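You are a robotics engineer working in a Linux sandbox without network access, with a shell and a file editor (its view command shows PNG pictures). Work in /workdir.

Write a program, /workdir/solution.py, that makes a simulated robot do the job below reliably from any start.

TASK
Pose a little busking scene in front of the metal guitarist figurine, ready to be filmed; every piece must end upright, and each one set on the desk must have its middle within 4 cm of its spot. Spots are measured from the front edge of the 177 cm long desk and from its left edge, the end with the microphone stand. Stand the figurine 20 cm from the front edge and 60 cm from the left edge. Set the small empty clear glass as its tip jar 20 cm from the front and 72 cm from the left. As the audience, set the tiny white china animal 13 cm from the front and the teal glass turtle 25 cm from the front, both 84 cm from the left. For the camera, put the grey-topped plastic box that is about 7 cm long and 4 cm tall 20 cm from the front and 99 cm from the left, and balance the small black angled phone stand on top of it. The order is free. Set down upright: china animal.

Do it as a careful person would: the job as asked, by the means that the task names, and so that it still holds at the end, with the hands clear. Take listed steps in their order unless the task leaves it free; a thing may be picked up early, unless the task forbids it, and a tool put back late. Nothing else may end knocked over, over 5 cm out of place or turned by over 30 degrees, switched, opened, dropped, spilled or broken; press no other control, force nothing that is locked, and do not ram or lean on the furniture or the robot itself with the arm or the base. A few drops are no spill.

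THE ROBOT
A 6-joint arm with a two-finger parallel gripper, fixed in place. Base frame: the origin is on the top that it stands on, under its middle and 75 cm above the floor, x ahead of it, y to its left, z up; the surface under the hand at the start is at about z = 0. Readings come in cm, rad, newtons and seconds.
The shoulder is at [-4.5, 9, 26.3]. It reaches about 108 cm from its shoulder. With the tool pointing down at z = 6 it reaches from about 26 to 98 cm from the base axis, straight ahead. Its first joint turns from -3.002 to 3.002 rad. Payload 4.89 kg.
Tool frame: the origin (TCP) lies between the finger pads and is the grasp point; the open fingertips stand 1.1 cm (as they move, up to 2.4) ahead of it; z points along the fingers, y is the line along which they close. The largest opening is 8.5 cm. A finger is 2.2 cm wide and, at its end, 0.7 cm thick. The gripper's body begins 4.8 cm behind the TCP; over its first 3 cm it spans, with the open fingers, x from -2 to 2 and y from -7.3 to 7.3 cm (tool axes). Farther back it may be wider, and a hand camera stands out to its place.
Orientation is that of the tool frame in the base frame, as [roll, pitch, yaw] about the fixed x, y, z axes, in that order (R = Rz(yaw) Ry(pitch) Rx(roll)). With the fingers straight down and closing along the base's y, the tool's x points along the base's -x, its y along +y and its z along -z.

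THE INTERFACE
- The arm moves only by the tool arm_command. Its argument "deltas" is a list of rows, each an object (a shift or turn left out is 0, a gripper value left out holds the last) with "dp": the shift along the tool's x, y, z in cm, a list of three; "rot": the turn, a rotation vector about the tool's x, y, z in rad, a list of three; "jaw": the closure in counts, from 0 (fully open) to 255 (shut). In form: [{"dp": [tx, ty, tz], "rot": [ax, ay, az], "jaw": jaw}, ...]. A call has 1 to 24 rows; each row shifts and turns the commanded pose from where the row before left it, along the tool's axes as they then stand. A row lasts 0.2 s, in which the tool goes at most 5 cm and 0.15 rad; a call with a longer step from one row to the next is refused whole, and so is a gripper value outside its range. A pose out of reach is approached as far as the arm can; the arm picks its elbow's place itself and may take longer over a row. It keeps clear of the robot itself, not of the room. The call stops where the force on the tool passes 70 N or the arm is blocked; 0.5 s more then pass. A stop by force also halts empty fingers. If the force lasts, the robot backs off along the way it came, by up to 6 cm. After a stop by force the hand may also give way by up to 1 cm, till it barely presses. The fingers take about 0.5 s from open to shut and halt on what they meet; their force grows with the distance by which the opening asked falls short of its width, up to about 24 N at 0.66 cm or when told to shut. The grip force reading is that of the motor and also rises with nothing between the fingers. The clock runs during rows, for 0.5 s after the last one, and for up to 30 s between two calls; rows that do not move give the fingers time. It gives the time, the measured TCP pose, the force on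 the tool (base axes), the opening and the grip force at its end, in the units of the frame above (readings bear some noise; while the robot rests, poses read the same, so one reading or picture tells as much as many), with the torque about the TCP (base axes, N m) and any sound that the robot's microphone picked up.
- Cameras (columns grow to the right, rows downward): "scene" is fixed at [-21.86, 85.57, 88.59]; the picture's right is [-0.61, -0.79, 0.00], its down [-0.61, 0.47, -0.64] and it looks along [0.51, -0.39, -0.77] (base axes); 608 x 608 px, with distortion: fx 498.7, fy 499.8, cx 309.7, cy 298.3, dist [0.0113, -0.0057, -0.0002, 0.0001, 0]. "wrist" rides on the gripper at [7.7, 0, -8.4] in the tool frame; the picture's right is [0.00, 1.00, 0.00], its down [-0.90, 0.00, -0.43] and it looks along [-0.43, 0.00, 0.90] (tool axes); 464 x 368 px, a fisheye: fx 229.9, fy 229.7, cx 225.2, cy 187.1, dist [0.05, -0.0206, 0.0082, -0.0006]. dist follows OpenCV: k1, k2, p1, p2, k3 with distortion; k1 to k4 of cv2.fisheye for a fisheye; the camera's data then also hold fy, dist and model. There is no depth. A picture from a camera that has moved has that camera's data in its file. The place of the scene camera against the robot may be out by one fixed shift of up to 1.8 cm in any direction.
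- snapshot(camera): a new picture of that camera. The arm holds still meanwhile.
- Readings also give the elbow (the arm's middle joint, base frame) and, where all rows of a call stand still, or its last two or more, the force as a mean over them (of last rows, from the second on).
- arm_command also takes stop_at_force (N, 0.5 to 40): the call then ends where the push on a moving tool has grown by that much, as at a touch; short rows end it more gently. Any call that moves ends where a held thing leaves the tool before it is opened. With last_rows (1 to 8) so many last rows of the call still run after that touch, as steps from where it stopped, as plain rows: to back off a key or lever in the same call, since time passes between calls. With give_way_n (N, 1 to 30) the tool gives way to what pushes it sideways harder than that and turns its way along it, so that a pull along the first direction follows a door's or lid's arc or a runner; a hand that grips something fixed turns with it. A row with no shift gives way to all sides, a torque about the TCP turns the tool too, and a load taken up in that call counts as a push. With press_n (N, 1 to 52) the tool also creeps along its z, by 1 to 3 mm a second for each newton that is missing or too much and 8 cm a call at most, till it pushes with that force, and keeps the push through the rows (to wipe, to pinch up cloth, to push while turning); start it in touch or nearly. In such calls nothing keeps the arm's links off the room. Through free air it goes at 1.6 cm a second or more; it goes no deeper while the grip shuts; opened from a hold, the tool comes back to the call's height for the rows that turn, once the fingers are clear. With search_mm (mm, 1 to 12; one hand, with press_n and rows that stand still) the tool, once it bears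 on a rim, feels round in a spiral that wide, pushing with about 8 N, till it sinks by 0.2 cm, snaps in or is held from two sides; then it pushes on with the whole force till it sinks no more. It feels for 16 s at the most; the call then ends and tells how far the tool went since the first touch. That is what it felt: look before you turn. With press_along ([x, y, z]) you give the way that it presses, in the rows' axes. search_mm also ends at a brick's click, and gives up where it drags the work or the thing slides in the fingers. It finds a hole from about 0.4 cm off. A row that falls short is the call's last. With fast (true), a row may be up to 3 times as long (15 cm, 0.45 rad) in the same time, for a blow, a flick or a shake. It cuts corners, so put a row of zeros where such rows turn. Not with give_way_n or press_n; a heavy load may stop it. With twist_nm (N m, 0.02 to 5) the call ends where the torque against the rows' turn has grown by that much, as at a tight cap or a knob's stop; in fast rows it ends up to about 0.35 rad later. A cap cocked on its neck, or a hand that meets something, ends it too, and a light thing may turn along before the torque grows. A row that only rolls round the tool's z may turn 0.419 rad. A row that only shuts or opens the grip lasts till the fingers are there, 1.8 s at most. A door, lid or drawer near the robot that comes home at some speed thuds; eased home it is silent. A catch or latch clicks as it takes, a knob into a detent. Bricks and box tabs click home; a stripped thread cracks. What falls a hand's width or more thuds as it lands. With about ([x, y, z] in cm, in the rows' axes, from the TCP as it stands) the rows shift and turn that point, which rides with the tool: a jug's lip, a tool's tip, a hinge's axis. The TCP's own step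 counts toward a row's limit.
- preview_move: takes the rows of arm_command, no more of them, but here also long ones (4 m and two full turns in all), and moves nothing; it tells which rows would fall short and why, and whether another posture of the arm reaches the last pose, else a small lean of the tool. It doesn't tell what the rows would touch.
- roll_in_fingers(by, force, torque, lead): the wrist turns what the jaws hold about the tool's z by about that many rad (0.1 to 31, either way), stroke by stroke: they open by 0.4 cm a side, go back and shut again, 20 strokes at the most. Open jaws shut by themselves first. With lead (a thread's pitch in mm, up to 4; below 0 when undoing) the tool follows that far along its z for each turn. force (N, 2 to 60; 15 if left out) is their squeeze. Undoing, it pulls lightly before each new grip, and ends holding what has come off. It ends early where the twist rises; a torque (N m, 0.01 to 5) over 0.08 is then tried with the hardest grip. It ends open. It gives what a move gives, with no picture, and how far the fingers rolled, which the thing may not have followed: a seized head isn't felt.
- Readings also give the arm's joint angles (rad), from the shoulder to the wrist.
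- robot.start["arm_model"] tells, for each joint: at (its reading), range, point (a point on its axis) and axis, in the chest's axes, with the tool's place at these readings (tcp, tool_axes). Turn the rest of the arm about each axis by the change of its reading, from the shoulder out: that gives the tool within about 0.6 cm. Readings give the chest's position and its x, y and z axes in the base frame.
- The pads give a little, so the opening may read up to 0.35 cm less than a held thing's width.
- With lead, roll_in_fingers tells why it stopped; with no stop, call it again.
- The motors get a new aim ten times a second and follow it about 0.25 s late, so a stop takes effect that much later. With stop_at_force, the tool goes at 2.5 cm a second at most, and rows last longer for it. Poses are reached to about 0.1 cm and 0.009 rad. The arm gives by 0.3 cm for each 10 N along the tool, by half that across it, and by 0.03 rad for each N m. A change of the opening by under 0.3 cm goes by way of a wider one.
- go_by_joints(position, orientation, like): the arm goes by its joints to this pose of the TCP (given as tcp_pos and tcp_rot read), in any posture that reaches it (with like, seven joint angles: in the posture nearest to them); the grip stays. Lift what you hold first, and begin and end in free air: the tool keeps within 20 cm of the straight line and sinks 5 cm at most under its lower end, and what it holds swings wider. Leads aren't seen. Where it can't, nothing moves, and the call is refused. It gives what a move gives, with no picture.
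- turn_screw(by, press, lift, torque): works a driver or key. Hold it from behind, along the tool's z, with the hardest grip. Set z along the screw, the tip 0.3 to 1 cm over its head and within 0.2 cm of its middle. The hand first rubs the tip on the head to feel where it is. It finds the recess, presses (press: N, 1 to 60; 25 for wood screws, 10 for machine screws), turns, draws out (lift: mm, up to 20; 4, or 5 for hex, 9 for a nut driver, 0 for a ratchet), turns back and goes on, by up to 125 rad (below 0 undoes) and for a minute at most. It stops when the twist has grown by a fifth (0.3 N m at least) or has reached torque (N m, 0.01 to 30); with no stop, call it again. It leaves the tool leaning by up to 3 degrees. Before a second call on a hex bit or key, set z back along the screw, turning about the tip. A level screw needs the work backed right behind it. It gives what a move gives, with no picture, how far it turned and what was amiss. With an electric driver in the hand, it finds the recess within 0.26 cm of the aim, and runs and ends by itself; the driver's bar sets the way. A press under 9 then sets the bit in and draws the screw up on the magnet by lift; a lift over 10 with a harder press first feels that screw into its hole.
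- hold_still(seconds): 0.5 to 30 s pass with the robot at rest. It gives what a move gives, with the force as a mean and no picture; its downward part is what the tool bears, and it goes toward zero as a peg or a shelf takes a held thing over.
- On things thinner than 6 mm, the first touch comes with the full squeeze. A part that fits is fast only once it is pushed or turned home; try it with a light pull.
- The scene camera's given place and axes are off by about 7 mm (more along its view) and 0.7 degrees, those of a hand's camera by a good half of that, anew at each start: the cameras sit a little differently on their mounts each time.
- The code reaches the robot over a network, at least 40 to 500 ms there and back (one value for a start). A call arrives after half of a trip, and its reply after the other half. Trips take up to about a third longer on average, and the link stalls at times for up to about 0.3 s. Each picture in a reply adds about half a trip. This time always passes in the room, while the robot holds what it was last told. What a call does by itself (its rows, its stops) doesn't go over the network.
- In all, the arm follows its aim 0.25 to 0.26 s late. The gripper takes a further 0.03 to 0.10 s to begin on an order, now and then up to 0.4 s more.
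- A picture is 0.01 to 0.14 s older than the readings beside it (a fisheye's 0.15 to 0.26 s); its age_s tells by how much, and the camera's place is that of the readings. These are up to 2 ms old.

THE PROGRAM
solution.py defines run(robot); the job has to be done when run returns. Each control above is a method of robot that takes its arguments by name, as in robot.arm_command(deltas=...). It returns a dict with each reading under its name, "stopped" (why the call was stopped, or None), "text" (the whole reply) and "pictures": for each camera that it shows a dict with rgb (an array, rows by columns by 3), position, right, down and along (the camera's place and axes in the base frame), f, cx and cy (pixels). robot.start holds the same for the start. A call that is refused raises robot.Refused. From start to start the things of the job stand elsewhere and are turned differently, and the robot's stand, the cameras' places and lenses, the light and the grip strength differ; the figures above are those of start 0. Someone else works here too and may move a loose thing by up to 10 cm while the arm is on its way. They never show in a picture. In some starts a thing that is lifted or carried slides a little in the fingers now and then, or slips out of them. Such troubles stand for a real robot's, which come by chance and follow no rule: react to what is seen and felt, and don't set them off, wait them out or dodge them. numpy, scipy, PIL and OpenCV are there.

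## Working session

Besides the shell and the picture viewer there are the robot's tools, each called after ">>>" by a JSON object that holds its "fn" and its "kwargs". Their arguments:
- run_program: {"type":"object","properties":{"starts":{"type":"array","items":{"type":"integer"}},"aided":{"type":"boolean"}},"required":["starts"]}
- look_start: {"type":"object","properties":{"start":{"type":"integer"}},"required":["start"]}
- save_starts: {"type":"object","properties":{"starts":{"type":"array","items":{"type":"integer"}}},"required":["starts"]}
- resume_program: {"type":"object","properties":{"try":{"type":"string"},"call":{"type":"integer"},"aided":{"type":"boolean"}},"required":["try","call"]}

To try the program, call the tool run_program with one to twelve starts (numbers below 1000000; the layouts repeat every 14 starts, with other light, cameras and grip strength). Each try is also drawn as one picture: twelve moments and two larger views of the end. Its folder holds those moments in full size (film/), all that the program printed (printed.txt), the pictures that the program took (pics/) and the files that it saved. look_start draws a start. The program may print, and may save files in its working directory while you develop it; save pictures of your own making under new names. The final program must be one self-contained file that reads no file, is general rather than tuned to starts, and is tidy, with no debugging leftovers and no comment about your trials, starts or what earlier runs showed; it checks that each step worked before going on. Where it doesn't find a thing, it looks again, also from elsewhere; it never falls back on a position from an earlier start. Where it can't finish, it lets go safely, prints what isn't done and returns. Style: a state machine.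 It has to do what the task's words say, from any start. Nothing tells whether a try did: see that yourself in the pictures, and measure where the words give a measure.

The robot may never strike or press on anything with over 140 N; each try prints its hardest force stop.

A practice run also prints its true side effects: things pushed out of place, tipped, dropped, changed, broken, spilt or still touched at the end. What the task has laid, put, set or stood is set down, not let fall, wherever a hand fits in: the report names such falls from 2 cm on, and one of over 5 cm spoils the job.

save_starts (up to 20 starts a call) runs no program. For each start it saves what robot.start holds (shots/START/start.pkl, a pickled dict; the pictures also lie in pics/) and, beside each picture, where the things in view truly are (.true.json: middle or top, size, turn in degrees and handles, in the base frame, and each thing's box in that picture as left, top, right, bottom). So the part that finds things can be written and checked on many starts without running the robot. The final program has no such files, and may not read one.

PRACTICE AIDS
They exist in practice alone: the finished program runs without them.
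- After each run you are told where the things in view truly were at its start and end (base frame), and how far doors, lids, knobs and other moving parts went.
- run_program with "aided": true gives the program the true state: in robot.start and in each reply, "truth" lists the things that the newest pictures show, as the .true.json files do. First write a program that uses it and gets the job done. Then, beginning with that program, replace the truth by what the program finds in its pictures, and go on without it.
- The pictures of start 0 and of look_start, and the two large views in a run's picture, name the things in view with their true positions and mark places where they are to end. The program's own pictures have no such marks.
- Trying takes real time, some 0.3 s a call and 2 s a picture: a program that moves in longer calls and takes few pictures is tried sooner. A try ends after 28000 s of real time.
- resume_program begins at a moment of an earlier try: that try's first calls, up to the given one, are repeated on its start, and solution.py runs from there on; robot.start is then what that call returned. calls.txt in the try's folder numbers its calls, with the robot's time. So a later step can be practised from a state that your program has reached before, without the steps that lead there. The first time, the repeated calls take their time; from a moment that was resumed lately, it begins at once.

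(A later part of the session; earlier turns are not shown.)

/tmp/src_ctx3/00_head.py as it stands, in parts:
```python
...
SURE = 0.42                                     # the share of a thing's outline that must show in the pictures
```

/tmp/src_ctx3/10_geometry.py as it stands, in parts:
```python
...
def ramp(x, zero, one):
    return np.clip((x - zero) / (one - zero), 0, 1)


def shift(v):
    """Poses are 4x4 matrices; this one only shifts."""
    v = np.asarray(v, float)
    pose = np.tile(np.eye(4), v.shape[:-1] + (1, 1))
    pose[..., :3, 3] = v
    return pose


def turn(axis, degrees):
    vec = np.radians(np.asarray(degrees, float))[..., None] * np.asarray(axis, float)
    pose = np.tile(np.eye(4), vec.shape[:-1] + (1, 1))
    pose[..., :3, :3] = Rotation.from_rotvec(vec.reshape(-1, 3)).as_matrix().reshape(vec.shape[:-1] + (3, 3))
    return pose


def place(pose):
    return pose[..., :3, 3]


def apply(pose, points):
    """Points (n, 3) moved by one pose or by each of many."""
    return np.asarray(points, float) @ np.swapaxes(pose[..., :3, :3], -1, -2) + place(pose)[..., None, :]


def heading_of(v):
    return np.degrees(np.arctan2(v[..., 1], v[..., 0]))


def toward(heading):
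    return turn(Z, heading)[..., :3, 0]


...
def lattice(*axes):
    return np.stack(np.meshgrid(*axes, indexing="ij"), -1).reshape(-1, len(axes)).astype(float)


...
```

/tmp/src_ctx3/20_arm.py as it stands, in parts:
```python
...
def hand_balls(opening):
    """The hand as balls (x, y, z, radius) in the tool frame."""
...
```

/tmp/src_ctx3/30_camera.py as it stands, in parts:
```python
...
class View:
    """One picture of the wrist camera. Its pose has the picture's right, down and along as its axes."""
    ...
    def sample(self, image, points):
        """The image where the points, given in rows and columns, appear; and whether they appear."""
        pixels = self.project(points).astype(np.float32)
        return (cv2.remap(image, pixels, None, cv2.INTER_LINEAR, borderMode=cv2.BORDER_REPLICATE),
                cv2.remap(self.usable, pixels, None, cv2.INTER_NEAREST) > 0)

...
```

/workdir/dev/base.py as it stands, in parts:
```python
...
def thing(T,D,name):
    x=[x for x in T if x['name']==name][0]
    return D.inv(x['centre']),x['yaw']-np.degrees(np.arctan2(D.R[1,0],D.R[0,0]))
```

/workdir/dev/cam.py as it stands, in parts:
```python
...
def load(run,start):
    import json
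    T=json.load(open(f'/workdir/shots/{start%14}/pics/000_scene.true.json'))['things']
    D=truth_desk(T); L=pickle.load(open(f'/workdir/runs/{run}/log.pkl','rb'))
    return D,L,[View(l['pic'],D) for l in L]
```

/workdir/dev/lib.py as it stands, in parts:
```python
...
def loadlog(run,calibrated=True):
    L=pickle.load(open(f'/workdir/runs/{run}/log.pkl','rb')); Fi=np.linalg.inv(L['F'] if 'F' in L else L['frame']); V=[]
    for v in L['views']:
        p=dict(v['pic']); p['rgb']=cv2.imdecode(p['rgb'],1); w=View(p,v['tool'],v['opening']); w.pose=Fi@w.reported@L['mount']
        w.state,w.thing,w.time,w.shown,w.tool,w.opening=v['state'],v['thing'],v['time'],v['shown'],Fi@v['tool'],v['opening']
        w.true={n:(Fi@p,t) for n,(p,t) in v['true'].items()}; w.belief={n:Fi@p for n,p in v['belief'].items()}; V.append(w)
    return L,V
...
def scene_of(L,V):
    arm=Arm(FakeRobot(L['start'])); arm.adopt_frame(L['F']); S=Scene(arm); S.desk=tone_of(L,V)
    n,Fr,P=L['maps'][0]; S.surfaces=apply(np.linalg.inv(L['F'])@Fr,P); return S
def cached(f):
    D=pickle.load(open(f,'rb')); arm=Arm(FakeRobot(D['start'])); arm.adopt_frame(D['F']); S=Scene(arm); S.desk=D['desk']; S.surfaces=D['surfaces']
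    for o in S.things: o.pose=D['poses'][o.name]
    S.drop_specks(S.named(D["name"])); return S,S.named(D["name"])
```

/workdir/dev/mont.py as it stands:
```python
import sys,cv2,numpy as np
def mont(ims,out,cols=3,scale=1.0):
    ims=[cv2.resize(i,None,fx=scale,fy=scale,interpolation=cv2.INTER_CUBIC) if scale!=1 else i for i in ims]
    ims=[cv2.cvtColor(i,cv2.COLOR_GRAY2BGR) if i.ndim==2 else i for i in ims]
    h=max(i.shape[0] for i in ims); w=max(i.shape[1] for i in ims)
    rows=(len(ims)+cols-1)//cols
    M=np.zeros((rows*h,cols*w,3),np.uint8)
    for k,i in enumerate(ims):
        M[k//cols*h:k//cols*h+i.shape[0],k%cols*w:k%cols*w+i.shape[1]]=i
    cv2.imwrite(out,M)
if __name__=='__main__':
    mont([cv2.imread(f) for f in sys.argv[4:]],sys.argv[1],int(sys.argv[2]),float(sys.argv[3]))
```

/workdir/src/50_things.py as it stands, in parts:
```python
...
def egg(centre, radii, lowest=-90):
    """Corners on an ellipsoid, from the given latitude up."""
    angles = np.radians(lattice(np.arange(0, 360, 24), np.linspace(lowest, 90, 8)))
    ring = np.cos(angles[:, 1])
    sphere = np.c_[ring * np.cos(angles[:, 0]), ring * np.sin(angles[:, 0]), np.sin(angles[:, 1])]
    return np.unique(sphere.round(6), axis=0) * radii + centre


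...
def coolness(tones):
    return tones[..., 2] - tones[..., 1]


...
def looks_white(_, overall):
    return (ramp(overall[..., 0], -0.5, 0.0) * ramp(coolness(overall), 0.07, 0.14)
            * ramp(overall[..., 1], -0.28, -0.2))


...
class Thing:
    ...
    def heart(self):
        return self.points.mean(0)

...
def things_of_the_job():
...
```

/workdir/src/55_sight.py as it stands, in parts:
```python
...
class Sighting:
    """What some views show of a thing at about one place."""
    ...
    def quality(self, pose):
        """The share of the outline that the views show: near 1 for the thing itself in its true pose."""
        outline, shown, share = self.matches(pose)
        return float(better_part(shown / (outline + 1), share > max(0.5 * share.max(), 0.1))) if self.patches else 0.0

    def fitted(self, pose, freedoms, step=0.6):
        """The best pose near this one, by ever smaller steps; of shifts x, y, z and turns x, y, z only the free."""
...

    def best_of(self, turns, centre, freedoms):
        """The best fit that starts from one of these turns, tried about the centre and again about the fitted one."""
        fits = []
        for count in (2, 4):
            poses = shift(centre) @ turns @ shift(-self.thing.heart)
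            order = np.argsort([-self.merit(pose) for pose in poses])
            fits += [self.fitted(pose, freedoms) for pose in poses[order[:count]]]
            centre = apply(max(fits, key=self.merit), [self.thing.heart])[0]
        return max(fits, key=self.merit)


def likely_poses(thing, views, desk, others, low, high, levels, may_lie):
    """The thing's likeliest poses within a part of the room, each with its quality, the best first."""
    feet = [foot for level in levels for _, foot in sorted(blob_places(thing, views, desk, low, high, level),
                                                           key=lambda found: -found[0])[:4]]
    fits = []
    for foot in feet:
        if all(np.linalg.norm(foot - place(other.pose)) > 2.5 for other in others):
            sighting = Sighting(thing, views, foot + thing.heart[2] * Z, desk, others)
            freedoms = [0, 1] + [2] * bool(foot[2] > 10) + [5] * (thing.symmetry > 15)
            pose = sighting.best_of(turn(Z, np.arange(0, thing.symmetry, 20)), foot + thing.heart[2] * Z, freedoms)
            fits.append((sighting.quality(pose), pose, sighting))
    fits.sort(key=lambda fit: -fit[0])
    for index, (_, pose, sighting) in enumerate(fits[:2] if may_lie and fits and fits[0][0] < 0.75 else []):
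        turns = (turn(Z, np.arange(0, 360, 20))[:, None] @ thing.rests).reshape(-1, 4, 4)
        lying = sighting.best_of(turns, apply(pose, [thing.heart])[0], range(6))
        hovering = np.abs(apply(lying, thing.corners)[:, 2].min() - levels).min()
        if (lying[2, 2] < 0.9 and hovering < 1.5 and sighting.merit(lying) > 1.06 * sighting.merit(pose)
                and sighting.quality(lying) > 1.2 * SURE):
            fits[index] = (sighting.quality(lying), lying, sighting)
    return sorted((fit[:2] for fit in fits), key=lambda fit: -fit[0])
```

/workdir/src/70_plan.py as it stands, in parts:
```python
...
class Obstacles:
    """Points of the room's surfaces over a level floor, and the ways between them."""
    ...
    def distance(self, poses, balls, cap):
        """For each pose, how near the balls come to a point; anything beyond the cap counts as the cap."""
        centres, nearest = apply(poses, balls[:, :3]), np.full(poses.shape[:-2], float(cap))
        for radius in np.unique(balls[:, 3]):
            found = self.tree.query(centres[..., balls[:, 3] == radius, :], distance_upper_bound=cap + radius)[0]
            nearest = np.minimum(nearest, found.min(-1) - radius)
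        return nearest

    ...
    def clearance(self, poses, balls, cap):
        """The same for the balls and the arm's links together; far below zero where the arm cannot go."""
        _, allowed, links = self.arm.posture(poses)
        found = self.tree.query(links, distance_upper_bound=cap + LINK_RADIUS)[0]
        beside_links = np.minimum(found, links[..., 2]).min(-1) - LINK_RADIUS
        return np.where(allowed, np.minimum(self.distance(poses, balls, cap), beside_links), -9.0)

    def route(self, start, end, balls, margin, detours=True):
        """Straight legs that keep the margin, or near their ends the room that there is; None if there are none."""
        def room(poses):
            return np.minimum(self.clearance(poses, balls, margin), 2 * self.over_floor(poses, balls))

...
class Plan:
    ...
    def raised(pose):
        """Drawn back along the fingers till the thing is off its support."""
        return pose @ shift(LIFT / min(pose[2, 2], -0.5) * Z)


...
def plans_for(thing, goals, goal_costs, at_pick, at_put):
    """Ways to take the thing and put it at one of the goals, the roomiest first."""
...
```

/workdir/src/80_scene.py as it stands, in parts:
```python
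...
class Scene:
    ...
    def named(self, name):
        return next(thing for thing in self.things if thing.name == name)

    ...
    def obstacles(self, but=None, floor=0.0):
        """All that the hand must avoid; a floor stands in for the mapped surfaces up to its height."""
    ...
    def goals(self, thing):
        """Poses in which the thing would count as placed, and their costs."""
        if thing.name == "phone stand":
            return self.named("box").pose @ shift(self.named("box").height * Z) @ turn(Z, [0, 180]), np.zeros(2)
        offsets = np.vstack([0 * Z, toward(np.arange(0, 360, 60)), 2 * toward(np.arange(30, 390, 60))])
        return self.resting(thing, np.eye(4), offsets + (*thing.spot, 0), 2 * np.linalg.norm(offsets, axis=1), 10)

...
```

View /workdir/pics/a.png

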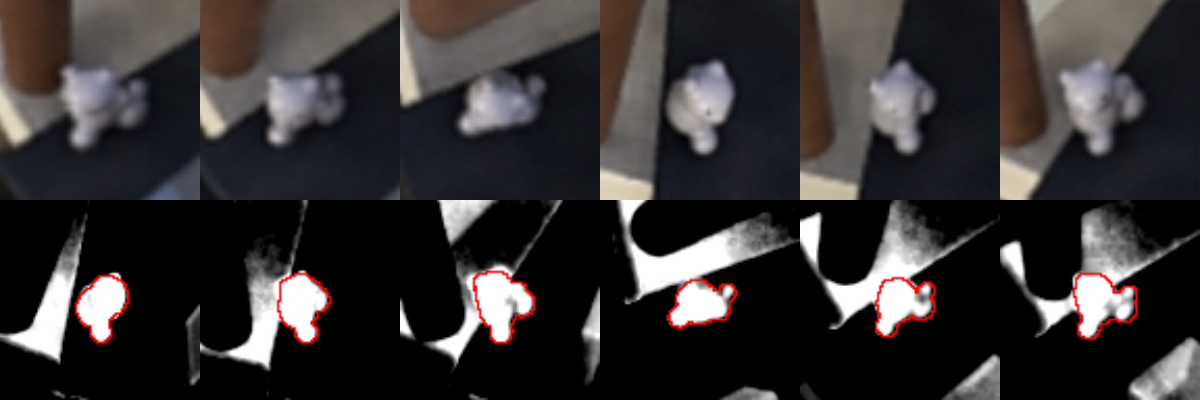

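```bash
cd /workdir; cat > dev/u2.py <<'E'
from lib import *
# collect animal study sets + survey sets -> cache/animal_sets.pkl
out=[]
for run in sorted(os.path.basename(os.path.dirname(f)) for f in glob.glob('/workdir/runs/0[12][590]_*/log.pkl')):
    L,V=loadlog(run); S=scene_of(L,V); t=S.named('china animal'); groups=[]
    for i,v in enumerate(V):
        if v.state in('study',) and v.thing==t.name:
            if groups and groups[-1][-1]==i-1 and len(groups[-1])<7: groups[-1].append(i)
            else: groups.append([i])
    for g in groups:
        W=[V[i] for i in g]; T,tilt=W[-1].true[t.name]
        if tilt>10: continue
        tn=np.array([v.sample(v.tones,apply(T,[[-.66,-.12,2.08],[-.38,.05,.88]])[None])[0][0]-S.desk for v in W]).reshape(-1,3)
        sh=np.array([v.sample(v.tones,np.array([[[46,74,24.2],[48,76,24.2],[70,71,24.2],[74,72,24.2],[43,71,24.2]]]))[0][0]-S.desk for v in W]).reshape(-1,3); sh=sh[sh[:,0]>-.3]
        print(run,place(T),'animal',np.median(tn,0),'cool',np.percentile(coolness(tn),[10,50]),'shelf',np.median(sh,0),np.percentile(coolness(sh),[50,90]))
        out.append(dict(run=run,views=[dict(pic=L['views'][i]['pic'],tool=L['views'][i]['tool'],opening=L['views'][i]['opening'],pose=V[i].pose) for i in g],T=T,desk=S.desk,shelf=S.shelf,belief=W[0].belief.get(t.name)))
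pickle.dump(out,open('/workdir/cache/sets_animal.pk','wb'))
E
cd dev; python3 u2.py
```

```text
015_start14 [60.  73.  25.3] animal [ 0.6  -0.14  0.07] cool [0.15 0.21] shelf [ 0.14 -0.11 -0.  ] [0.11 0.14]
015_start14 [63.  73.1 25.3] animal [ 0.52 -0.14  0.07] cool [0.15 0.21] shelf [ 0.09 -0.11 -0.  ] [0.1  0.14]
015_start17 [60.  73.  25.3] animal [ 0.48 -0.14  0.07] cool [0.16 0.22] shelf [ 0.04 -0.11  0.  ] [0.11 0.14]
015_start17 [60.  73.  25.3] animal [ 0.5  -0.14  0.06] cool [0.16 0.22] shelf [ 0.01 -0.11  0.  ] [0.11 0.14]
019_start10 [50.5 72.3 25.3] animal [ 0.55 -0.13  0.09] cool [0.15 0.22] shelf [ 0.1  -0.11 -0.01] [0.1  0.13]
019_start3 [60.  73.  25.3] animal [ 0.58 -0.14  0.07] cool [0.16 0.22] shelf [ 0.13 -0.12  0.  ] [0.12 0.14]
019_start4 [60.  73.  25.3] animal [ 0.58 -0.14  0.08] cool [0.16 0.23] shelf [ 0.13 -0.11  0.  ] [0.12 0.15]
019_start5 [60.  73.  25.3] animal [ 0.62 -0.13  0.06] cool [0.16 0.18] shelf [ 0.12 -0.12  0.  ] [0.12 0.14]
020_start11 [60.06 72.98 25.3 ] animal [ 0.63 -0.14  0.07] cool [0.17 0.21] shelf [ 0.12 -0.12 -0.  ] [0.11 0.15]
020_start12 [60.06 72.98 25.3 ] animal [ 0.6  -0.14  0.06] cool [0.16 0.2 ] shelf [ 0.09 -0.11  0.  ] [0.11 0.14]
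020_start13 [60.  73.  25.3] animal [ 0.6  -0.14  0.07] cool [0.15 0.21] shelf [ 0.11 -0.11  0.  ] [0.11 0.15]
020_start15 [60.  73.  25.3] animal [ 0.62 -0.14  0.08] cool [0.17 0.22] shelf [ 0.15 -0.12  0.  ] [0.12 0.15]
020_start16 [50.02 72.13 25.3 ] animal [ 0.52 -0.14  0.11] cool [0.18 0.25] shelf [ 0.06 -0.11 -0.01] [0.09 0.17]
020_start16 [45.35 14.85 -0.1 ] animal [ 0.57 -0.12  0.07] cool [0.14 0.19] shelf [ 0.34 -0.04  0.01] [0.05 0.22]
020_start20 [50.7 75.8 25.3] animal [ 0.44 -0.13  0.05] cool [0.16 0.17] shelf [ 0.05 -0.11 -0.01] [0.1  0.13]
020_start7 [60.  73.  25.3] animal [ 0.57 -0.14  0.07] cool [0.17 0.21] shelf [ 0.12 -0.12 -0.  ] [0.11 0.14]
020_start8 [60.  73.  25.3] animal [ 0.57 -0.14  0.09] cool [0.16 0.22] shelf [ 0.09 -0.11 -0.  ] [0.11 0.14]
020_start8 [61.7 70.3 25.3] animal [ 0.6  -0.14  0.08] cool [0.16 0.22] shelf [ 0.13 -0.11  0.  ] [0.11 0.14]
```

```bash
cd /workdir; cat > dev/u3.py <<'E'
from lib import *
D=pickle.load(open('/workdir/cache/sets_animal.pk','rb'))
def views(d):
    o=[]
    for v in d['views']:
        p=dict(v['pic']); p['rgb']=cv2.imdecode(p['rgb'],1); w=View(p,v['tool'],v['opening']); w.pose=v['pose']; o.append(w)
    return o
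def mk(a,b,lo=-.5,hi=0.):
    return lambda _,o: ramp(o[...,0],lo,hi)*ramp(coolness(o),a,b)*ramp(o[...,1],-.28,-.2)
if __name__=='__main__':
  t=things_of_the_job()[-1]
  for d in D:
    W=views(d); T=d['T']; c=apply(T,[t.heart])[0]; s=''
    for look in (mk(.07,.14),mk(.10,.16),mk(.12,.17),mk(.10,.16,-.3,.2)):
        t.look=look; sg=Sighting(t,W,c,d['desk'],[]); p=sg.fitted(T,(0,1,2,5))
        r=likely_poses(t,W,d['desk'],[],c[:2]-4,c[:2]+4,[d['shelf']+.6 if c[2]>10 else 0],False)
        s+=' | %.2f %.2f %4.0f 2nd %.2f'%(sg.quality(p),r[0][0],(heading_of(r[0][1][:3,0])-heading_of(T[:3,0])+180)%360-180,max([q for q,pp in r if np.linalg.norm(place(pp-T))>2]+[0]))
    print(d['run'],s,flush=True)
E
cd dev; time python3 u3.py
```

```text
015_start14  | 0.84 0.85   -1 2nd 0.39 | 0.83 0.84   -1 2nd 0.39 | 0.81 0.81   -1 2nd 0.39 | 0.81 0.81   -1 2nd 0.36
015_start14  | 0.86 0.86   -1 2nd 0.43 | 0.84 0.84   -1 2nd 0.43 | 0.82 0.82    0 2nd 0.43 | 0.79 0.79   -1 2nd 0.38
015_start17  | 0.83 0.82   -1 2nd 0.45 | 0.82 0.81   -1 2nd 0.38 | 0.80 0.56  138 2nd 0.38 | 0.76 0.76    1 2nd 0.29
015_start17  | 0.83 0.83   -1 2nd 0.38 | 0.82 0.82   -1 2nd 0.38 | 0.80 0.81   -1 2nd 0.38 | 0.75 0.75   -1 2nd 0.33
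019_start10  | 0.76 0.77    0 2nd 0.47 | 0.77 0.78   -1 2nd 0.32 | 0.77 0.78   -1 2nd 0.22 | 0.72 0.72   -1 2nd 0.33
019_start3  | 0.86 0.85    0 2nd 0.38 | 0.85 0.85    0 2nd 0.38 | 0.84 0.84    0 2nd 0.38 | 0.82 0.82    0 2nd 0.37
019_start4  | 0.83 0.82   -1 2nd 0.43 | 0.83 0.82   -1 2nd 0.39 | 0.82 0.81    0 2nd 0.39 | 0.83 0.83   -1 2nd 0.40
019_start5  | 0.84 0.85   -1 2nd 0.43 | 0.83 0.84   -1 2nd 0.39 | 0.80 0.81   -1 2nd 0.39 | 0.79 0.79   -1 2nd 0.39
020_start11  | 0.85 0.84   -1 2nd 0.57 | 0.84 0.84   -1 2nd 0.39 | 0.83 0.83   -1 2nd 0.39 | 0.81 0.81   -1 2nd 0.36
020_start12  | 0.84 0.83   -1 2nd 0.39 | 0.82 0.83   -1 2nd 0.39 | 0.80 0.80   -1 2nd 0.39 | 0.78 0.78    0 2nd 0.35
020_start13  | 0.84 0.84   -1 2nd 0.49 | 0.83 0.83   -1 2nd 0.39 | 0.81 0.81   -1 2nd 0.39 | 0.80 0.80   -1 2nd 0.36
020_start15  | 0.85 0.86   -1 2nd 0.41 | 0.84 0.86   -1 2nd 0.40 | 0.85 0.85   -1 2nd 0.40 | 0.82 0.81   -1 2nd 0.38
020_start16  | 0.69 0.69   -2 2nd 0.50 | 0.70 0.71   -1 2nd 0.39 | 0.71 0.71   -1 2nd 0.30 | 0.65 0.65   -1 2nd 0.41
020_start16  | 0.84 0.84    0 2nd 0.04 | 0.81 0.81   -1 2nd 0.06 | 0.75 0.76   -0 2nd 0.05 | 0.79 0.79   -2 2nd 0.06
020_start20  | 0.80 0.82   -3 2nd 0.45 | 0.79 0.80   -1 2nd 0.48 | 0.75 0.75   -3 2nd 0.43 | 0.70 0.71   -2 2nd 0.27
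020_start7  | 0.84 0.85   -1 2nd 0.39 | 0.84 0.84   -1 2nd 0.39 | 0.83 0.83    0 2nd 0.39 | 0.82 0.83   -1 2nd 0.37
020_start8  | 0.84 0.85    0 2nd 0.48 | 0.84 0.84   -1 2nd 0.39 | 0.82 0.82    0 2nd 0.39 | 0.83 0.83    0 2nd 0.37
020_start8  | 0.84 0.84   -1 2nd 0.30 | 0.82 0.63  138 2nd 0.26 | 0.80 0.61  142 2nd 0.26 | 0.81 0.81   -1 2nd 0.11
real	5m8.900s
user	5m8.615s
sys	0m0.204s
```

```bash
cd /workdir; python3 - <<'E'
p='src/55_sight.py'; s=open(p).read()
old=s[s.index("    def best_of("):s.index("def likely_poses")]
new='''    def best_of(self, turns, centre, freedoms, counts):
        """The best fit that starts from some unlike ones of these turns; each round is about the best centre so far."""
        fits = []
        for count in counts:
            poses, starts = shift(centre) @ turns @ shift(-self.thing.heart), []
            for pose in sorted(poses, key=self.merit, reverse=True):
                if len(starts) < count and all(np.vdot(pose[:3, :3], start[:3, :3]) < 2.7 for start in starts):
                    starts.append(pose)
            fits += [self.fitted(pose, freedoms) for pose in starts]
            centre = apply(max(fits, key=self.merit), [self.thing.heart])[0]
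        return max(fits, key=self.merit)


'''
s=s.replace(old,new)
old=s[s.index("    fits = []\n    for foot in feet"):s.index("        hovering =")]
new='''    fits, spins = [], turn(Z, np.arange(0, thing.symmetry, 20))
    for foot in feet:
        if all(np.linalg.norm(foot - place(other.pose)) > 2.5 for other in others):
            centre = foot + thing.heart[2] * Z
            sighting = Sighting(thing, views, centre, desk, others)
            freedoms = [0, 1] + [2] * bool(foot[2] > 10) + [5] * (thing.symmetry > 15)
            pose = sighting.best_of(spins, centre, freedoms, (2,))
            if sighting.quality(pose) > 0.6 * SURE:
                pose = sighting.best_of(spins, apply(pose, [thing.heart])[0], freedoms, (6,))
            fits.append((sighting.quality(pose), pose, sighting))
    fits.sort(key=lambda fit: -fit[0])
    for index, (_, pose, sighting) in enumerate(fits[:2] if may_lie and fits and fits[0][0] < 0.75 else []):
        turns = (turn(Z, np.arange(0, 360, 20))[:, None] @ thing.rests).reshape(-1, 4, 4)
        lying = sighting.best_of(turns, apply(pose, [thing.heart])[0], range(6), (3, 6))
'''
s=s.replace(old,new)
open(p,'w').write(s)
p='src/50_things.py'; s=open(p).read()
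s=s.replace("ramp(coolness(overall), 0.07, 0.14)","ramp(coolness(overall), 0.09, 0.155)")
open(p,'w').write(s)
E
cat > dev/u4.py <<'E'
from u3 import *
t=things_of_the_job()[-1]; rng=np.random.default_rng(int(sys.argv[1]))
for d in D[int(sys.argv[1])::2]:
    W=views(d); T=d['T']; c=apply(T,[t.heart])[0]; s=''; t0=time.time()
    for k in range(4):
        o=c[:2]+rng.uniform(-.5,.5,2)
        r=likely_poses(t,W,d['desk'],[],o-2,o+2,[d['shelf']+.6 if c[2]>10 else 0],True)
        s+=' | %.2f %4.0f %s'%(r[0][0],(heading_of(r[0][1][:3,0])-heading_of(T[:3,0])+180)%360-180,'' if r[0][1][2,2]>.95 else 'LYING')
    print(d['run'],s,'%.0f s'%(time.time()-t0),flush=True)
E
cd dev; export OMP_NUM_THREADS=1; (python3 u4.py 0 > /tmp/a0 & python3 u4.py 1 > /tmp/a1; wait); cat /tmp/a0 /tmp/a1
```

```text
015_start14  | 0.84   -1  | 0.84   -1  | 0.84   -1  | 0.84   -1  8 s
015_start17  | 0.82   -1  | 0.82   -1  | 0.82   -1  | 0.82    0  8 s
019_start10  | 0.78   -1  | 0.77   -0  | 0.78   -1  | 0.78   -0  9 s
019_start4  | 0.83   -1  | 0.83   -1  | 0.82   -1  | 0.83   -1  8 s
020_start11  | 0.84   -1  | 0.84   -1  | 0.84   -1  | 0.84   -1  7 s
020_start13  | 0.84    0  | 0.84   -1  | 0.84   -1  | 0.84   -1  6 s
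020_start16  | 0.70   -1  | 0.70    1  | 0.70   -1  | 0.71   -1  17 s
020_start20  | 0.82   -1  | 0.82   -3  | 0.81   -1  | 0.81   -1  6 s
020_start8  | 0.84   -1  | 0.84   -1  | 0.84   -1  | 0.84   -1  6 s
015_start14  | 0.85   -0  | 0.85   -2  | 0.85   -0  | 0.85    0  6 s
015_start17  | 0.83   -1  | 0.83   -2  | 0.83   -1  | 0.83    0  6 s
019_start3  | 0.85   -1  | 0.85    0  | 0.85    0  | 0.85   -1  7 s
019_start5  | 0.84   -1  | 0.84   -1  | 0.84   -1  | 0.84    0  5 s
020_start12  | 0.83   -1  | 0.83   -2  | 0.83   -1  | 0.83   -1  6 s
020_start15  | 0.86   -1  | 0.86   -1  | 0.86   -1  | 0.86   -1  6 s
020_start16  | 0.82   -1  | 0.82   -0  | 0.82   -1  | 0.82   -2  5 s
020_start7  | 0.84   -1  | 0.84   -1  | 0.84    0  | 0.84    0  7 s
020_start8  | 0.84   -1  | 0.84   -0  | 0.83    1  | 0.84    1  6 s
```

```bash
cd /workdir; for n in box stand figurine glass turtle animal; do echo -n "$n: "; for r in runs/019_* runs/020_*; do grep "survey    find .*$n" $r/events.txt | head -1 | grep -oE " 0\.[0-9]+ \(" | head -2 | tr -d ' (' | tr '\n' '/' ; echo -n " "; done; echo; done; echo review; for n in box stand figurine glass turtle animal; do echo -n "$n: "; for r in runs/019_* runs/020_*; do grep "review    find .*$n" $r/events.txt | head -1 | grep -oE " 0\.[0-9]+ \(" | head -1 | tr -d ' (' | tr '\n' ' ' ; done; echo; done; echo checks; for n in "box" phone guita glass turtl china; do echo -n "$n: "; cat runs/019_*/events.txt runs/020_*/events.txt | grep " check " | grep -oE "[ ,]$n [0-9.-]+/[0-9.]+" | awk '{print $2}' | sort | head -6 | tr '\n' ' '; echo -n " drift: ";  cat runs/019_*/events.txt runs/020_*/events.txt | grep " check " | grep -oE "[ ,]$n [0-9.-]+/[0-9.]+" | awk -F/ '{print $2}' | sort -r| head -5 | tr '\n' ' '; echo; done; grep -h "grasp     -> LIFT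 china" runs/019_*/events.txt runs/020_*/events.txt | sed 's/  */ /g' | cut -c1-130;  grep -h "SET_DOWN china" runs/019_*/events.txt runs/020_*/events.txt | grep -o "tilt.*" | tr '\n' ' '
```

```text
box: 0.85/0.34/ 0.85/0.38/ 0.82/0.36/ 0.83/0.20/ 0.84/0.38/ 0.79/0.32/ 0.84/0.37/ 0.85/0.37/ 0.82/0.34/ 0.80/0.30/ 0.84/0.36/ 0.82/0.36/ 
stand: 0.71/0.35/ 0.66/0.37/ 0.67/0.36/ 0.69/0.36/ 0.71/0.39/ 0.68/0.38/ 0.72/0.40/ 0.73/0.38/ 0.71/0.39/ 0.61/0.35/ 0.68/0.32/ 0.62/0.40/ 
figurine: 0.60/0.20/ 0.63/ 0.58/0.22/ 0.64/0.24/ 0.67/0.26/ 0.62/0.20/ 0.60/0.21/ 0.61/0.22/ 0.59/ 0.55/0.21/ 0.60/0.13/ 0.62/0.18/ 
glass: 0.78/0.25/ 0.74/0.19/ 0.75/0.23/ 0.75/0.23/ 0.73/0.21/ 0.73/0.24/ 0.75/0.22/ 0.75/0.18/ 0.76/0.23/ 0.73/0.27/ 0.72/0.22/ 0.73/0.22/ 
turtle: 0.75/0.22/ 0.72/0.22/ 0.71/0.22/ 0.74/0.23/ 0.73/0.22/ 0.72/0.20/ 0.74/0.21/ 0.73/0.13/ 0.71/0.16/ 0.71/0.21/ 0.71/0.21/ 0.71/0.17/ 
animal: 0.68/0.50/ 0.83/0.46/ 0.78/0.42/ 0.82/0.82/ 0.82/0.45/ 0.82/0.49/ 0.83/0.83/ 0.84/0.50/ 0.67/0.47/ 0.64/0.48/ 0.80/0.79/ 0.78/0.51/ 
review
box: 0.83 0.86 0.83 0.84 0.84 0.85 0.85 0.86 0.84 0.85 0.86 0.84 
stand: 0.66 0.60 0.51 0.64 0.56 0.60 0.55 0.61 0.61 0.56 0.57 0.56 
figurine: 0.60 0.66 0.61 0.59 0.69 0.65 0.66 0.62 0.63 0.59 0.61 0.61 
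glass: 0.79 0.79 0.78 0.79 0.79 0.79 0.78 0.78 0.78 0.79 0.77 0.76 
turtle: 0.79 0.79 0.77 0.78 0.78 0.78 0.77 0.77 0.79 0.77 0.77 0.77 
animal: 0.78 0.83 0.77 0.82 0.84 0.83 0.81 0.86 0.80 0.79 0.80 0.81 
checks
box: 0.75/0.27 0.76/0.19 0.76/0.38 0.78/0.30 0.79/0.04 0.79/0.05  drift: 0.38 0.32 0.30 0.27 0.27 
phone: 0.44/0.19 0.44/0.45 0.44/0.62 0.45/0.41 0.45/0.64 0.49/0.43  drift: 0.84 0.73 0.64 0.64 0.62 
guita: 0.45/0.19 0.53/0.15 0.55/0.39 0.57/0.08 0.59/0.05 0.59/0.07  drift: 0.39 0.39 0.38 0.32 0.27 
glass: 0.42/0.15 0.42/0.15 0.49/0.15 0.54/0.20 0.61/0.24 0.64/0.04  drift: 0.45 0.27 0.24 0.24 0.24 
turtl: 0.60/0.55 0.63/0.04 0.64/0.00 0.67/0.08 0.68/0.04 0.69/0.05  drift: 0.55 0.45 0.30 0.25 0.24 
china: 0.22/0.31 0.48/0.31 0.57/0.08 0.58/0.11 0.58/0.51 0.63/0.04  drift: 0.62 0.51 0.35 0.32 0.31 
 377.8 113 grasp -> LIFT china animal open 1.48 F [-0.7, 0.0, 2.8] at [ 0. -0.01 0.11] tilt 2
 425.9 122 grasp -> LIFT china animal open 1.5 F [-0.5, 0.1, -0.9] at [-0.03 0. -0.06] tilt 5
 476.9 126 grasp -> LIFT china animal open 1.38 F [0.1, 0.3, -0.3] at [-0.05 0. -0.05] tilt 10
 485.6 117 grasp -> LIFT china animal open 1.4 F [-0.1, -0.1, 0.5] at [-0. 0.03 0.03] tilt 12
 470.2 123 grasp -> LIFT china animal open 1.49 F [-0.2, 0.8, 0.9] at [-0.13 -0.09 -0.06] tilt 8
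 438.9 120 grasp -> LIFT china animal open 1.43 F [-0.5, -1.0, 0.5] at [ 0.18 0.02 -0.07] tilt 12
 434.6 114 grasp -> LIFT china animal open 1.43 F [0.2, 1.0, 0.1] at [ 0.12 0.05 -0.05] tilt 9
 426.5 124 grasp -> LIFT china animal open 1.46 F [0.8, -1.3, -0.2] at [ 0.02 0.06 -0.07] tilt 9
 434.0 120 grasp -> LIFT china animal open 1.9 F [-0.1, -0.3, 2.1] at [-0.04 -0.04 0.08] tilt 6
 528.4 147 grasp -> LIFT china animal open 1.63 F [-0.7, 0.6, -0.4] at [-0.06 0. 0.08] tilt 4
 475.1 107 grasp -> LIFT china animal open 1.69 F [0.1, -0.1, 3.9] at [-0.02 0.04 0.13] tilt 4
 432.2 111 grasp -> LIFT china animal open 1.35 F [-0.2, -0.5, 0.3] at [-0.02 -0.08 0.22] tilt 9
 463.6 115 grasp -> LIFT china animal open 1.41 F [-1.0, -0.6, -0.2] at [ 0.05 -0.03 -0.01] tilt 7
 602.7 159 grasp -> LIFT china animal open 1.36 F [1.0, -0.2, 1.3] at [0.05 0.14 0.02] tilt 7
tilt 4 tilt 5 tilt 9 tilt 11 tilt 9 tilt 11 tilt 10 tilt 8 tilt 8 tilt 4 tilt 10 tilt 9 tilt 3 
```

```bash
cd /workdir; grep -h "LYING" runs/01[78]*/events.txt | grep -oE "(search|study|review).*animal [0-9]+ [0-9.]+ \([^)]*\)( LYING)?" | awk '{print $1,$6,$8}' | tr '\n' ';'; echo; cat dev/r2.py | head -30; cat dev/r3.py; python3 - <<'E'
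import pickle
L=pickle.load(open('/workdir/runs/020_start11/log.pkl','rb'))
for x in L['start']['truth']:
    if x['name'] in('orange lip balm','baseball','finned heat sink','dark wooden turtle'): print(x)
L=pickle.load(open('/workdir/runs/019_start4/log.pkl','rb'))
for x in L['start']['truth']:
    if x['name'] in('dark wooden turtle','grey eraser','teal glass turtle'): print(x)
E
```

```text
search 0.85 LYING;study 0.84 LYING;search 0.86 LYING;study 0.84 LYING;search 0.86 LYING;study 0.85 LYING;search 0.84 LYING;study 0.82 LYING;search 0.82 LYING;study 0.82 LYING;search 0.82 LYING;study 0.81 LYING;search 0.84 LYING;study 0.82 LYING;search 0.84 LYING;study 0.82 LYING;search 0.83 LYING;study 0.82 LYING;search 0.83 LYING;study 0.83 LYING;search 0.83 LYING;study 0.82 LYING;search 0.83 LYING;study 0.82 LYING;search 0.84 LYING;study 0.82 LYING;search 0.85 LYING;study 0.86 LYING;search 0.83 LYING;study 0.83 LYING;search 0.83 LYING;study 0.84 LYING;search 0.85 LYING;study 0.84 LYING;search 0.84 LYING;study 0.85 LYING;search 0.83 LYING;study 0.83 LYING;
# cache studied scenes: pose + surfaces
from lib import *
for r,name,k in (('013_start0','china animal',0),('013_start9','china animal',0),('013_start2','china animal',0),('013_start2','china animal',6),('015_start14','china animal',0),('015_start14','china animal',14),('015_start14','china animal',28),('015_start17','china animal',0),('015_start14','turtle',0),('015_start17','turtle',0),('013_start2','turtle',0)):
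    L,V=loadlog(r); S=scene_of(L,V); t=S.named(name); W=[v for v in V if v.state in('study','search') and v.thing==t.name][k:][:7]; c=place(W[0].true[t.name][0]); del V
    for o in S.things:
        if o is not t: o.pose=W[0].true[o.name][0]
    S.find(t,W,c,5); S.scan(W,13,.3,lambda p:np.linalg.norm(p-c,axis=1)<20)
    print(r,name,k,c,place(t.pose),heading_of(t.pose[:3,0]),t.pose[2,:3],t.support,flush=True)
    pickle.dump(dict(start=L['start'],F=L['F'],desk=S.desk,surfaces=S.surfaces,poses={o.name:o.pose for o in S.things},name=name),open(f'/workdir/cache/{r}_{name[-6:]}_{k}.pkl','wb'))
from q6 import *
def report(p,t):
    G=p.pick; h=heading_of(G[:3,2]); cl={k:min(Obstacles(None,P).distance(G@shift(-b*Z),hand_balls(p.opening),3) for b in (0,.5,1,2,3,5)).round(2) for k,P in TRUEO.items()}
    loc=apply(np.linalg.inv(p.grasp@shift(tip_ahead(p.width)*Z)),t.points); m,w,d=pad_contacts(loc[None]); pn=apply(np.linalg.inv(p.grasp@shift(tip_ahead(p.width)*Z)),[t.parts[0].mean(0)])[0]; x,y,z=loc.T; k=(abs(x)<1.1)&(z<0); c=[loc[k][np.argmax(s*y[k])][[0,2]].round(1) for s in (1,-1)]
    return 'head %4.0f lean %2.0f y %4.0f cam %.1f w %.1f fault %.2f head %s c %s %s fl %.2f put %2.0f'%(h,np.degrees(np.arccos(-G[2,2])),heading_of(G[:3,1])%180,G[2,0],p.width,d[0],pn[[0,2]].round(1),*c,Obstacles(None,np.zeros((1,3)),t.support).over_floor(G,hand_balls(p.width)),np.degrees(np.arccos(-p.put[2,2])))+''.join(' %s %.2f'%kv for kv in cl.items())
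if __name__=='__main__':
  for f in sorted(glob.glob('/workdir/cache/*%s*.pkl'%(sys.argv[1] if sys.argv[1:] else ''))):
    S,t=cached(f); t0=time.time()
    P=list(plans_for(t,*(S.goals(t) if t.upright else S.parking(t)),S.obstacles(t,t.support),S.obstacles(t))); print(f[15:],place(t.pose),len(P),'%.0fs'%(time.time()-t0))
    for p in P[::3][:2]: print('  ',report(p,t))
{'name': 'baseball', 'centre': [71.2, -14.0, 27.9], 'size': [7.3, 7.3, 7.3], 'yaw': -75.0, 'tilt': 40, 'foot_top_z': [22.0, 33.8]}
{'name': 'orange lip balm', 'centre': [74.1, -9.1, 26.6], 'size': [5.1, 1.6, 1.6], 'yaw': -23.0, 'tilt': 0, 'foot_top_z': [25.9, 27.4]}
{'name': 'finned heat sink', 'centre': [73.9, -8.9, 25.0], 'size': [4.6, 4.0, 1.6], 'yaw': -135.0, 'tilt': 0, 'foot_top_z': [24.2, 25.9]}
{'name': 'teal glass turtle', 'centre': [61.5, 53.8, 26.8], 'size': [12.3, 7.7, 5.2], 'yaw': -78.0, 'tilt': 0, 'foot_top_z': [24.2, 29.4]}
{'name': 'dark wooden turtle', 'centre': [66.7, 44.8, 27.2], 'size': [10.2, 8.8, 6.0], 'yaw': 96.0, 'tilt': 0, 'foot_top_z': [24.2, 30.2]}
{'name': 'grey eraser', 'centre': [57.0, 59.9, 24.7], 'size': [2.2, 1.4, 0.9], 'yaw': -84.0, 'tilt': 0, 'foot_top_z': [24.2, 25.1]}
```

```bash
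cd /workdir; cat dev/q6.py | head -20; cat > dev/u5.py <<'E'
from lib import *
# true clearances of the turtle's pick and carry
def cap(c,yaw,l,r):
    a=toward(yaw); return np.vstack([egg(c+s*(l/2-r*.5)*a,r) for s in np.linspace(-1,1,12)])
def boxp(lo,hi,st=.3): return lattice(*[np.arange(a,b+1e-6,st) for a,b in zip(lo,hi)])
O=dict(balm=cap(np.array([91.1,72.85,26.65]),112,5.1,.8),sink=boxp((88.7,70.6,25.3),(93.3,74.6,25.9)),ball=egg((96.6,74.3,27.9),3.65),mon=boxp((70,77,32.3),(81.2,79,50),.4),wood=egg((92.2,80.7,25.5),(4.4,4.4,4.7),0))
def rep(poses,balls): return ' '.join('%s %.2f'%(k,Obstacles(None,P).distance(poses,balls,4).min()) for k,P in O.items())
if __name__=='__main__':
 for run in sys.argv[1:]:
    L,V=loadlog(run); S=scene_of(L,V); t=S.named('turtle')
    k=[i for i,m in enumerate(L['maps']) if m[0]=='study'][0]; n,Fr,P=L['maps'][k]; S.surfaces=apply(np.linalg.inv(L['F'])@Fr,P)
    v=[v for v in V if v.state=='reach' and v.thing=='turtle'][0]
    for o in S.things: o.pose=v.belief[o.name]
    S.arm.aim=v.tool
    pickle.dump(dict(start=L['start'],F=L['F'],desk=S.desk,surfaces=S.surfaces,poses={o.name:o.pose for o in S.things},name='turtle'),open(f'/workdir/cache/{run}_turtle_0.pkl','wb'))
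    p=next(plans_for(t,*S.goals(t),S.obstacles(t,t.support),S.obstacles(t))); G=p.pick
    legs=S.obstacles(t).route(p.raised(G),p.raised(p.put),p.load,1.2)
    print(run,place(G),G[:3,2],p.width,'mapped balm',Obstacles(None,S.surfaces).tree.query(O['balm'][O['balm'][:,2]>27])[0].max().round(2))
    print('  in   ',rep(G@shift(np.outer(np.arange(0,8,.5),-Z)),hand_balls(p.opening)))
    print('  shut ',rep(G@shift(np.outer(np.arange(0,2,.5),-Z)),hand_balls(p.width)))
    nb=len(hand_balls(p.width)); poses=np.concatenate(legs)
    print('  carry hand',rep(poses,p.load[:nb])); print('  carry load',rep(poses,p.load[nb:]),[place(l[-1]-l[0]) for l in legs])
E
cd dev; python3 u5.py 019_start5 019_start10 019_start4 020_start8
```

```text
from lib import *
def obox(c,s,yaw): return apply(shift(c)@turn(Z,yaw),dense(-np.array(s)/2,np.array(s)/2,.1))
def dense(lo,hi,c):
    P=lattice(*[spread([a],[b],c)[:,0] for a,b in zip(lo,hi)]); return P[np.any(np.isclose(P,lo)|np.isclose(P,hi),1)]
TRUEO=dict(riser=obox((56,72.2,26.9),(4,3,3.1),12),mon=dense((40,77,32.3),(81.2,78,50),.3),pipe=np.vstack([hoop(1.1,z)+(46.8,71.5,0) for z in np.arange(24,37.3,.2)]))
def report(p,t):
    G=p.pick; h=heading_of(G[:3,2]); cl={k:min(Obstacles(None,P).distance(G@shift(-b*Z),hand_balls(t.opening),3) for b in (0,.5,1,2,3,5)).round(2) for k,P in TRUEO.items()}
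    pin=apply(np.linalg.inv(p.grasp),t.pinches)[0]
    return 'head %4.0f lean %2.0f camz %.1f aside %.2f depth %.2f put-lean %2.0f'%(h,np.degrees(np.arccos(-G[2,2])),G[2,0],pin[0],tip_ahead(t.width)-pin[2],np.degrees(np.arccos(-p.put[2,2])))+''.join(' %s %.2f'%kv for kv in cl.items())
if __name__=='__main__':
  for r,k in (('013_start0',0),('013_start9',0),('013_start2',0),('013_start2',6)):
    L,V=loadlog(r); S=scene_of(L,V); t=S.named('china animal'); W=[v for v in V if v.state in('study','search') and v.thing==t.name][k:][:7]; c=place(W[0].true[t.name][0])
    for o in S.things:
        if o is not t: o.pose=W[0].true[o.name][0]
    S.find(t,W,c,5); S.scan(W,13,.3,lambda p:np.linalg.norm(p-c,axis=1)<20); t0=time.time()
    pickle.dump((t.pose,S.surfaces),open(f'/tmp/st_{r}_{k}.pkl','wb'))
    P=list(plans_for(t,*S.goals(t),S.obstacles(t,t.support),S.obstacles(t))); print(r,k,place(t.pose),len(P),'%.0fs'%(time.time()-t0))
    if not P: P=list(plans_for(t,*S.parking(t),S.obstacles(t,t.support),S.obstacles(t))); print('parking',len(P))
    for p in P[::3]: print('  ',report(p,t))
019_start5 [82.72 75.33 26.25] [-0.63 -0.13 -0.77] 6.9 mapped balm 0.45
  in    balm 2.72 sink 2.15 ball 0.81 mon 0.50 wood -0.00
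  shut  balm 2.65 sink 2.23 ball 0.81 mon 0.50 wood -0.00
  carry hand balm 2.77 sink 2.81 ball 1.23 mon 1.50 wood 1.49
  carry load balm 0.40 sink 0.34 ball 2.38 mon 1.84 wood 0.12 [array([  0.97, -50.61,  32.15]), array([  0.,   0., -12.]), array([ 0.,  0., -8.]), array([  0.02,   0.85, -36.33])]
019_start10 [82.64 75.26 26.29] [-0.63 -0.13 -0.77] 6.9 mapped balm 0.5
  in    balm 2.80 sink 2.24 ball 0.87 mon 0.49 wood 0.08
  shut  balm 2.75 sink 2.33 ball 0.87 mon 0.49 wood 0.08
  carry hand balm 2.88 sink 2.88 ball 1.27 mon 1.46 wood 1.55
  carry load balm 0.27 sink 0.43 ball 2.44 mon 1.84 wood 0.19 [array([  1.05, -50.54,  18.11]), array([ 0.,  0., -2.]), array([ 0.,  0., -4.]), array([  0.02,   0.85, -36.33])]
019_start4 [82.7  75.22 26.22] [-0.63 -0.13 -0.77] 6.9 mapped balm 0.33
  in    balm 2.74 sink 2.14 ball 0.79 mon 0.56 wood 0.02
  shut  balm 2.66 sink 2.23 ball 0.79 mon 0.56 wood 0.02
  carry hand balm 2.79 sink 2.80 ball 1.19 mon 1.53 wood 1.50
  carry load balm 0.69 sink 0.33 ball 1.61 mon 0.95 wood 0.10 [array([5.03, 1.08, 6.13]), array([0. , 0. , 4.5]), array([ -4.02, -50.73, -34.78])]
020_start8 [82.96 75.35 26.17] [-0.63 -0.13 -0.77] 6.9 mapped balm 0.63
  in    balm 2.52 sink 1.97 ball 0.55 mon 0.69 wood -0.05
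  shut  balm 2.46 sink 2.02 ball 0.55 mon 0.69 wood -0.05
  carry hand balm 2.57 sink 2.69 ball 1.05 mon 1.73 wood 1.51
  carry load balm 0.55 sink 0.44 ball 2.64 mon 1.78 wood 0.15 [array([  0.72, -50.61,  42.23]), array([  0.,   0., -26.]), array([ 0.,  0., -4.]), array([  0.32,   1.11, -36.33])]
```

```bash
cd /workdir; cat > dev/u6.py <<'E'
from u5 import *
for f in sorted(glob.glob('/workdir/cache/0[12][90]*turtle*.pkl')):
    S,t=cached(f); p=next(plans_for(t,*S.goals(t),S.obstacles(t,t.support),S.obstacles(t))); G=p.raised(p.pick); ob=S.obstacles(t); nb=len(hand_balls(p.width))
    dirs=toward(lattice(range(0,360,30),range(15,90,15))[:,0]); el=np.radians(lattice(range(0,360,30),range(15,90,15))[:,1]); dirs=np.vstack([dirs*np.cos(el)[:,None]+np.outer(np.sin(el),Z),Z])
    runs=shift(np.arange(0,9.)[:,None,None]*dirs)@G; room=ob.clearance(runs,p.load,1.5); sc=((1.5-room)**2).sum(0)
    print(f,'start room hand',ob.distance(G,p.load[:nb],2),'load',ob.distance(G,p.load[nb:],2))
    for k in np.argsort(sc)[:3]: print('  ',dirs[k],room[:,k],'| hand',rep(runs[:,k],p.load[:nb]),'| load',rep(runs[:,k],p.load[nb:]))
    print('   up',room[:,-1])
E
cd dev; python3 u6.py
```

```text
/workdir/cache/019_start10_turtle_0.pkl start room hand 0.959362177361853 load 0.35430332341936094
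   [-0.   -0.71  0.71] [0.35 0.71 1.04 1.36 1.12 1.12 1.5  1.5  1.5 ] | hand balm 2.88 sink 2.88 ball 1.27 mon 1.45 wood 1.55 | load balm 0.59 sink 0.43 ball 2.56 mon 1.53 wood 0.19
   [ 0.35 -0.61  0.71] [0.35 0.59 0.88 1.37 1.46 1.5  1.5  1.5  1.5 ] | hand balm 2.88 sink 2.88 ball 1.27 mon 1.46 wood 1.55 | load balm 0.49 sink 0.43 ball 1.76 mon 1.70 wood 0.19
   [-0.   -0.87  0.5 ] [0.35 0.47 0.66 1.19 1.5  1.5  1.5  1.5  1.5 ] | hand balm 2.88 sink 2.88 ball 1.27 mon 1.46 wood 1.55 | load balm 0.39 sink 0.43 ball 2.49 mon 1.83 wood 0.19
   up [ 0.35  0.64  0.13 -0.03 -0.06 -0.12 -0.1  -0.08 -0.12]
/workdir/cache/019_start4_turtle_0.pkl start room hand 1.096373840656489 load 0.2179375735927802
   [-0.   -0.71  0.71] [0.22 0.5  0.91 1.36 1.23 1.2  1.5  1.5  1.5 ] | hand balm 2.79 sink 2.80 ball 1.19 mon 1.53 wood 1.50 | load balm 0.51 sink 0.33 ball 2.49 mon 1.61 wood 0.10
   [ 0.35 -0.61  0.71] [0.22 0.44 0.74 1.16 1.32 1.5  1.5  1.5  1.5 ] | hand balm 2.79 sink 2.80 ball 1.19 mon 1.53 wood 1.50 | load balm 0.41 sink 0.33 ball 1.68 mon 1.79 wood 0.10
   [ 0.25 -0.43  0.87] [0.22 0.69 0.96 0.76 0.9  0.99 0.99 1.35 1.5 ] | hand balm 2.79 sink 2.80 ball 1.19 mon 1.50 wood 1.50 | load balm 0.66 sink 0.33 ball 2.24 mon 1.09 wood 0.10
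   up [ 0.22  0.69  0.05 -0.07 -0.15 -0.05 -0.12 -0.08 -0.16]
/workdir/cache/019_start5_turtle_0.pkl start room hand 1.0253740695654956 load 0.33518873251918885
   [-0.   -0.71  0.71] [0.34 0.5  0.9  1.4  1.16 1.17 1.5  1.5  1.5 ] | hand balm 2.77 sink 2.81 ball 1.23 mon 1.47 wood 1.49 | load balm 0.57 sink 0.34 ball 2.49 mon 1.54 wood 0.12
   [ 0.35 -0.61  0.71] [0.34 0.38 0.73 1.23 1.5  1.5  1.5  1.5  1.5 ] | hand balm 2.77 sink 2.81 ball 1.23 mon 1.50 wood 1.49 | load balm 0.47 sink 0.34 ball 1.68 mon 1.71 wood 0.12
   [ 0.25 -0.43  0.87] [0.34 0.62 0.96 0.79 0.91 0.96 0.91 1.28 1.5 ] | hand balm 2.77 sink 2.81 ball 1.23 mon 1.50 wood 1.49 | load balm 0.72 sink 0.34 ball 2.27 mon 1.01 wood 0.12
   up [ 0.34  0.66  0.05 -0.04 -0.07 -0.05 -0.05 -0.07 -0.11]
/workdir/cache/020_start8_turtle_0.pkl start room hand 0.7981293905258575 load 0.4308851550947385
   [-0.   -0.71  0.71] [0.43 0.4  1.   1.32 1.34 1.3  1.5  1.5  1.5 ] | hand balm 2.57 sink 2.69 ball 1.05 mon 1.69 wood 1.51 | load balm 0.53 sink 0.44 ball 2.59 mon 1.58 wood 0.15
   [ 0.35 -0.61  0.71] [0.43 0.23 0.84 1.22 1.48 1.5  1.5  1.5  1.5 ] | hand balm 2.57 sink 2.69 ball 1.05 mon 1.73 wood 1.51 | load balm 0.41 sink 0.44 ball 1.75 mon 1.75 wood 0.15
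   [-0.   -0.87  0.5 ] [0.43 0.14 0.57 1.2  1.5  1.5  1.5  1.5  1.5 ] | hand balm 2.57 sink 2.69 ball 1.05 mon 1.73 wood 1.51 | load balm 0.27 sink 0.44 ball 2.55 mon 1.91 wood 0.15
   up [ 0.43  0.66  0.   -0.06 -0.09 -0.11 -0.05 -0.13 -0.09]
```

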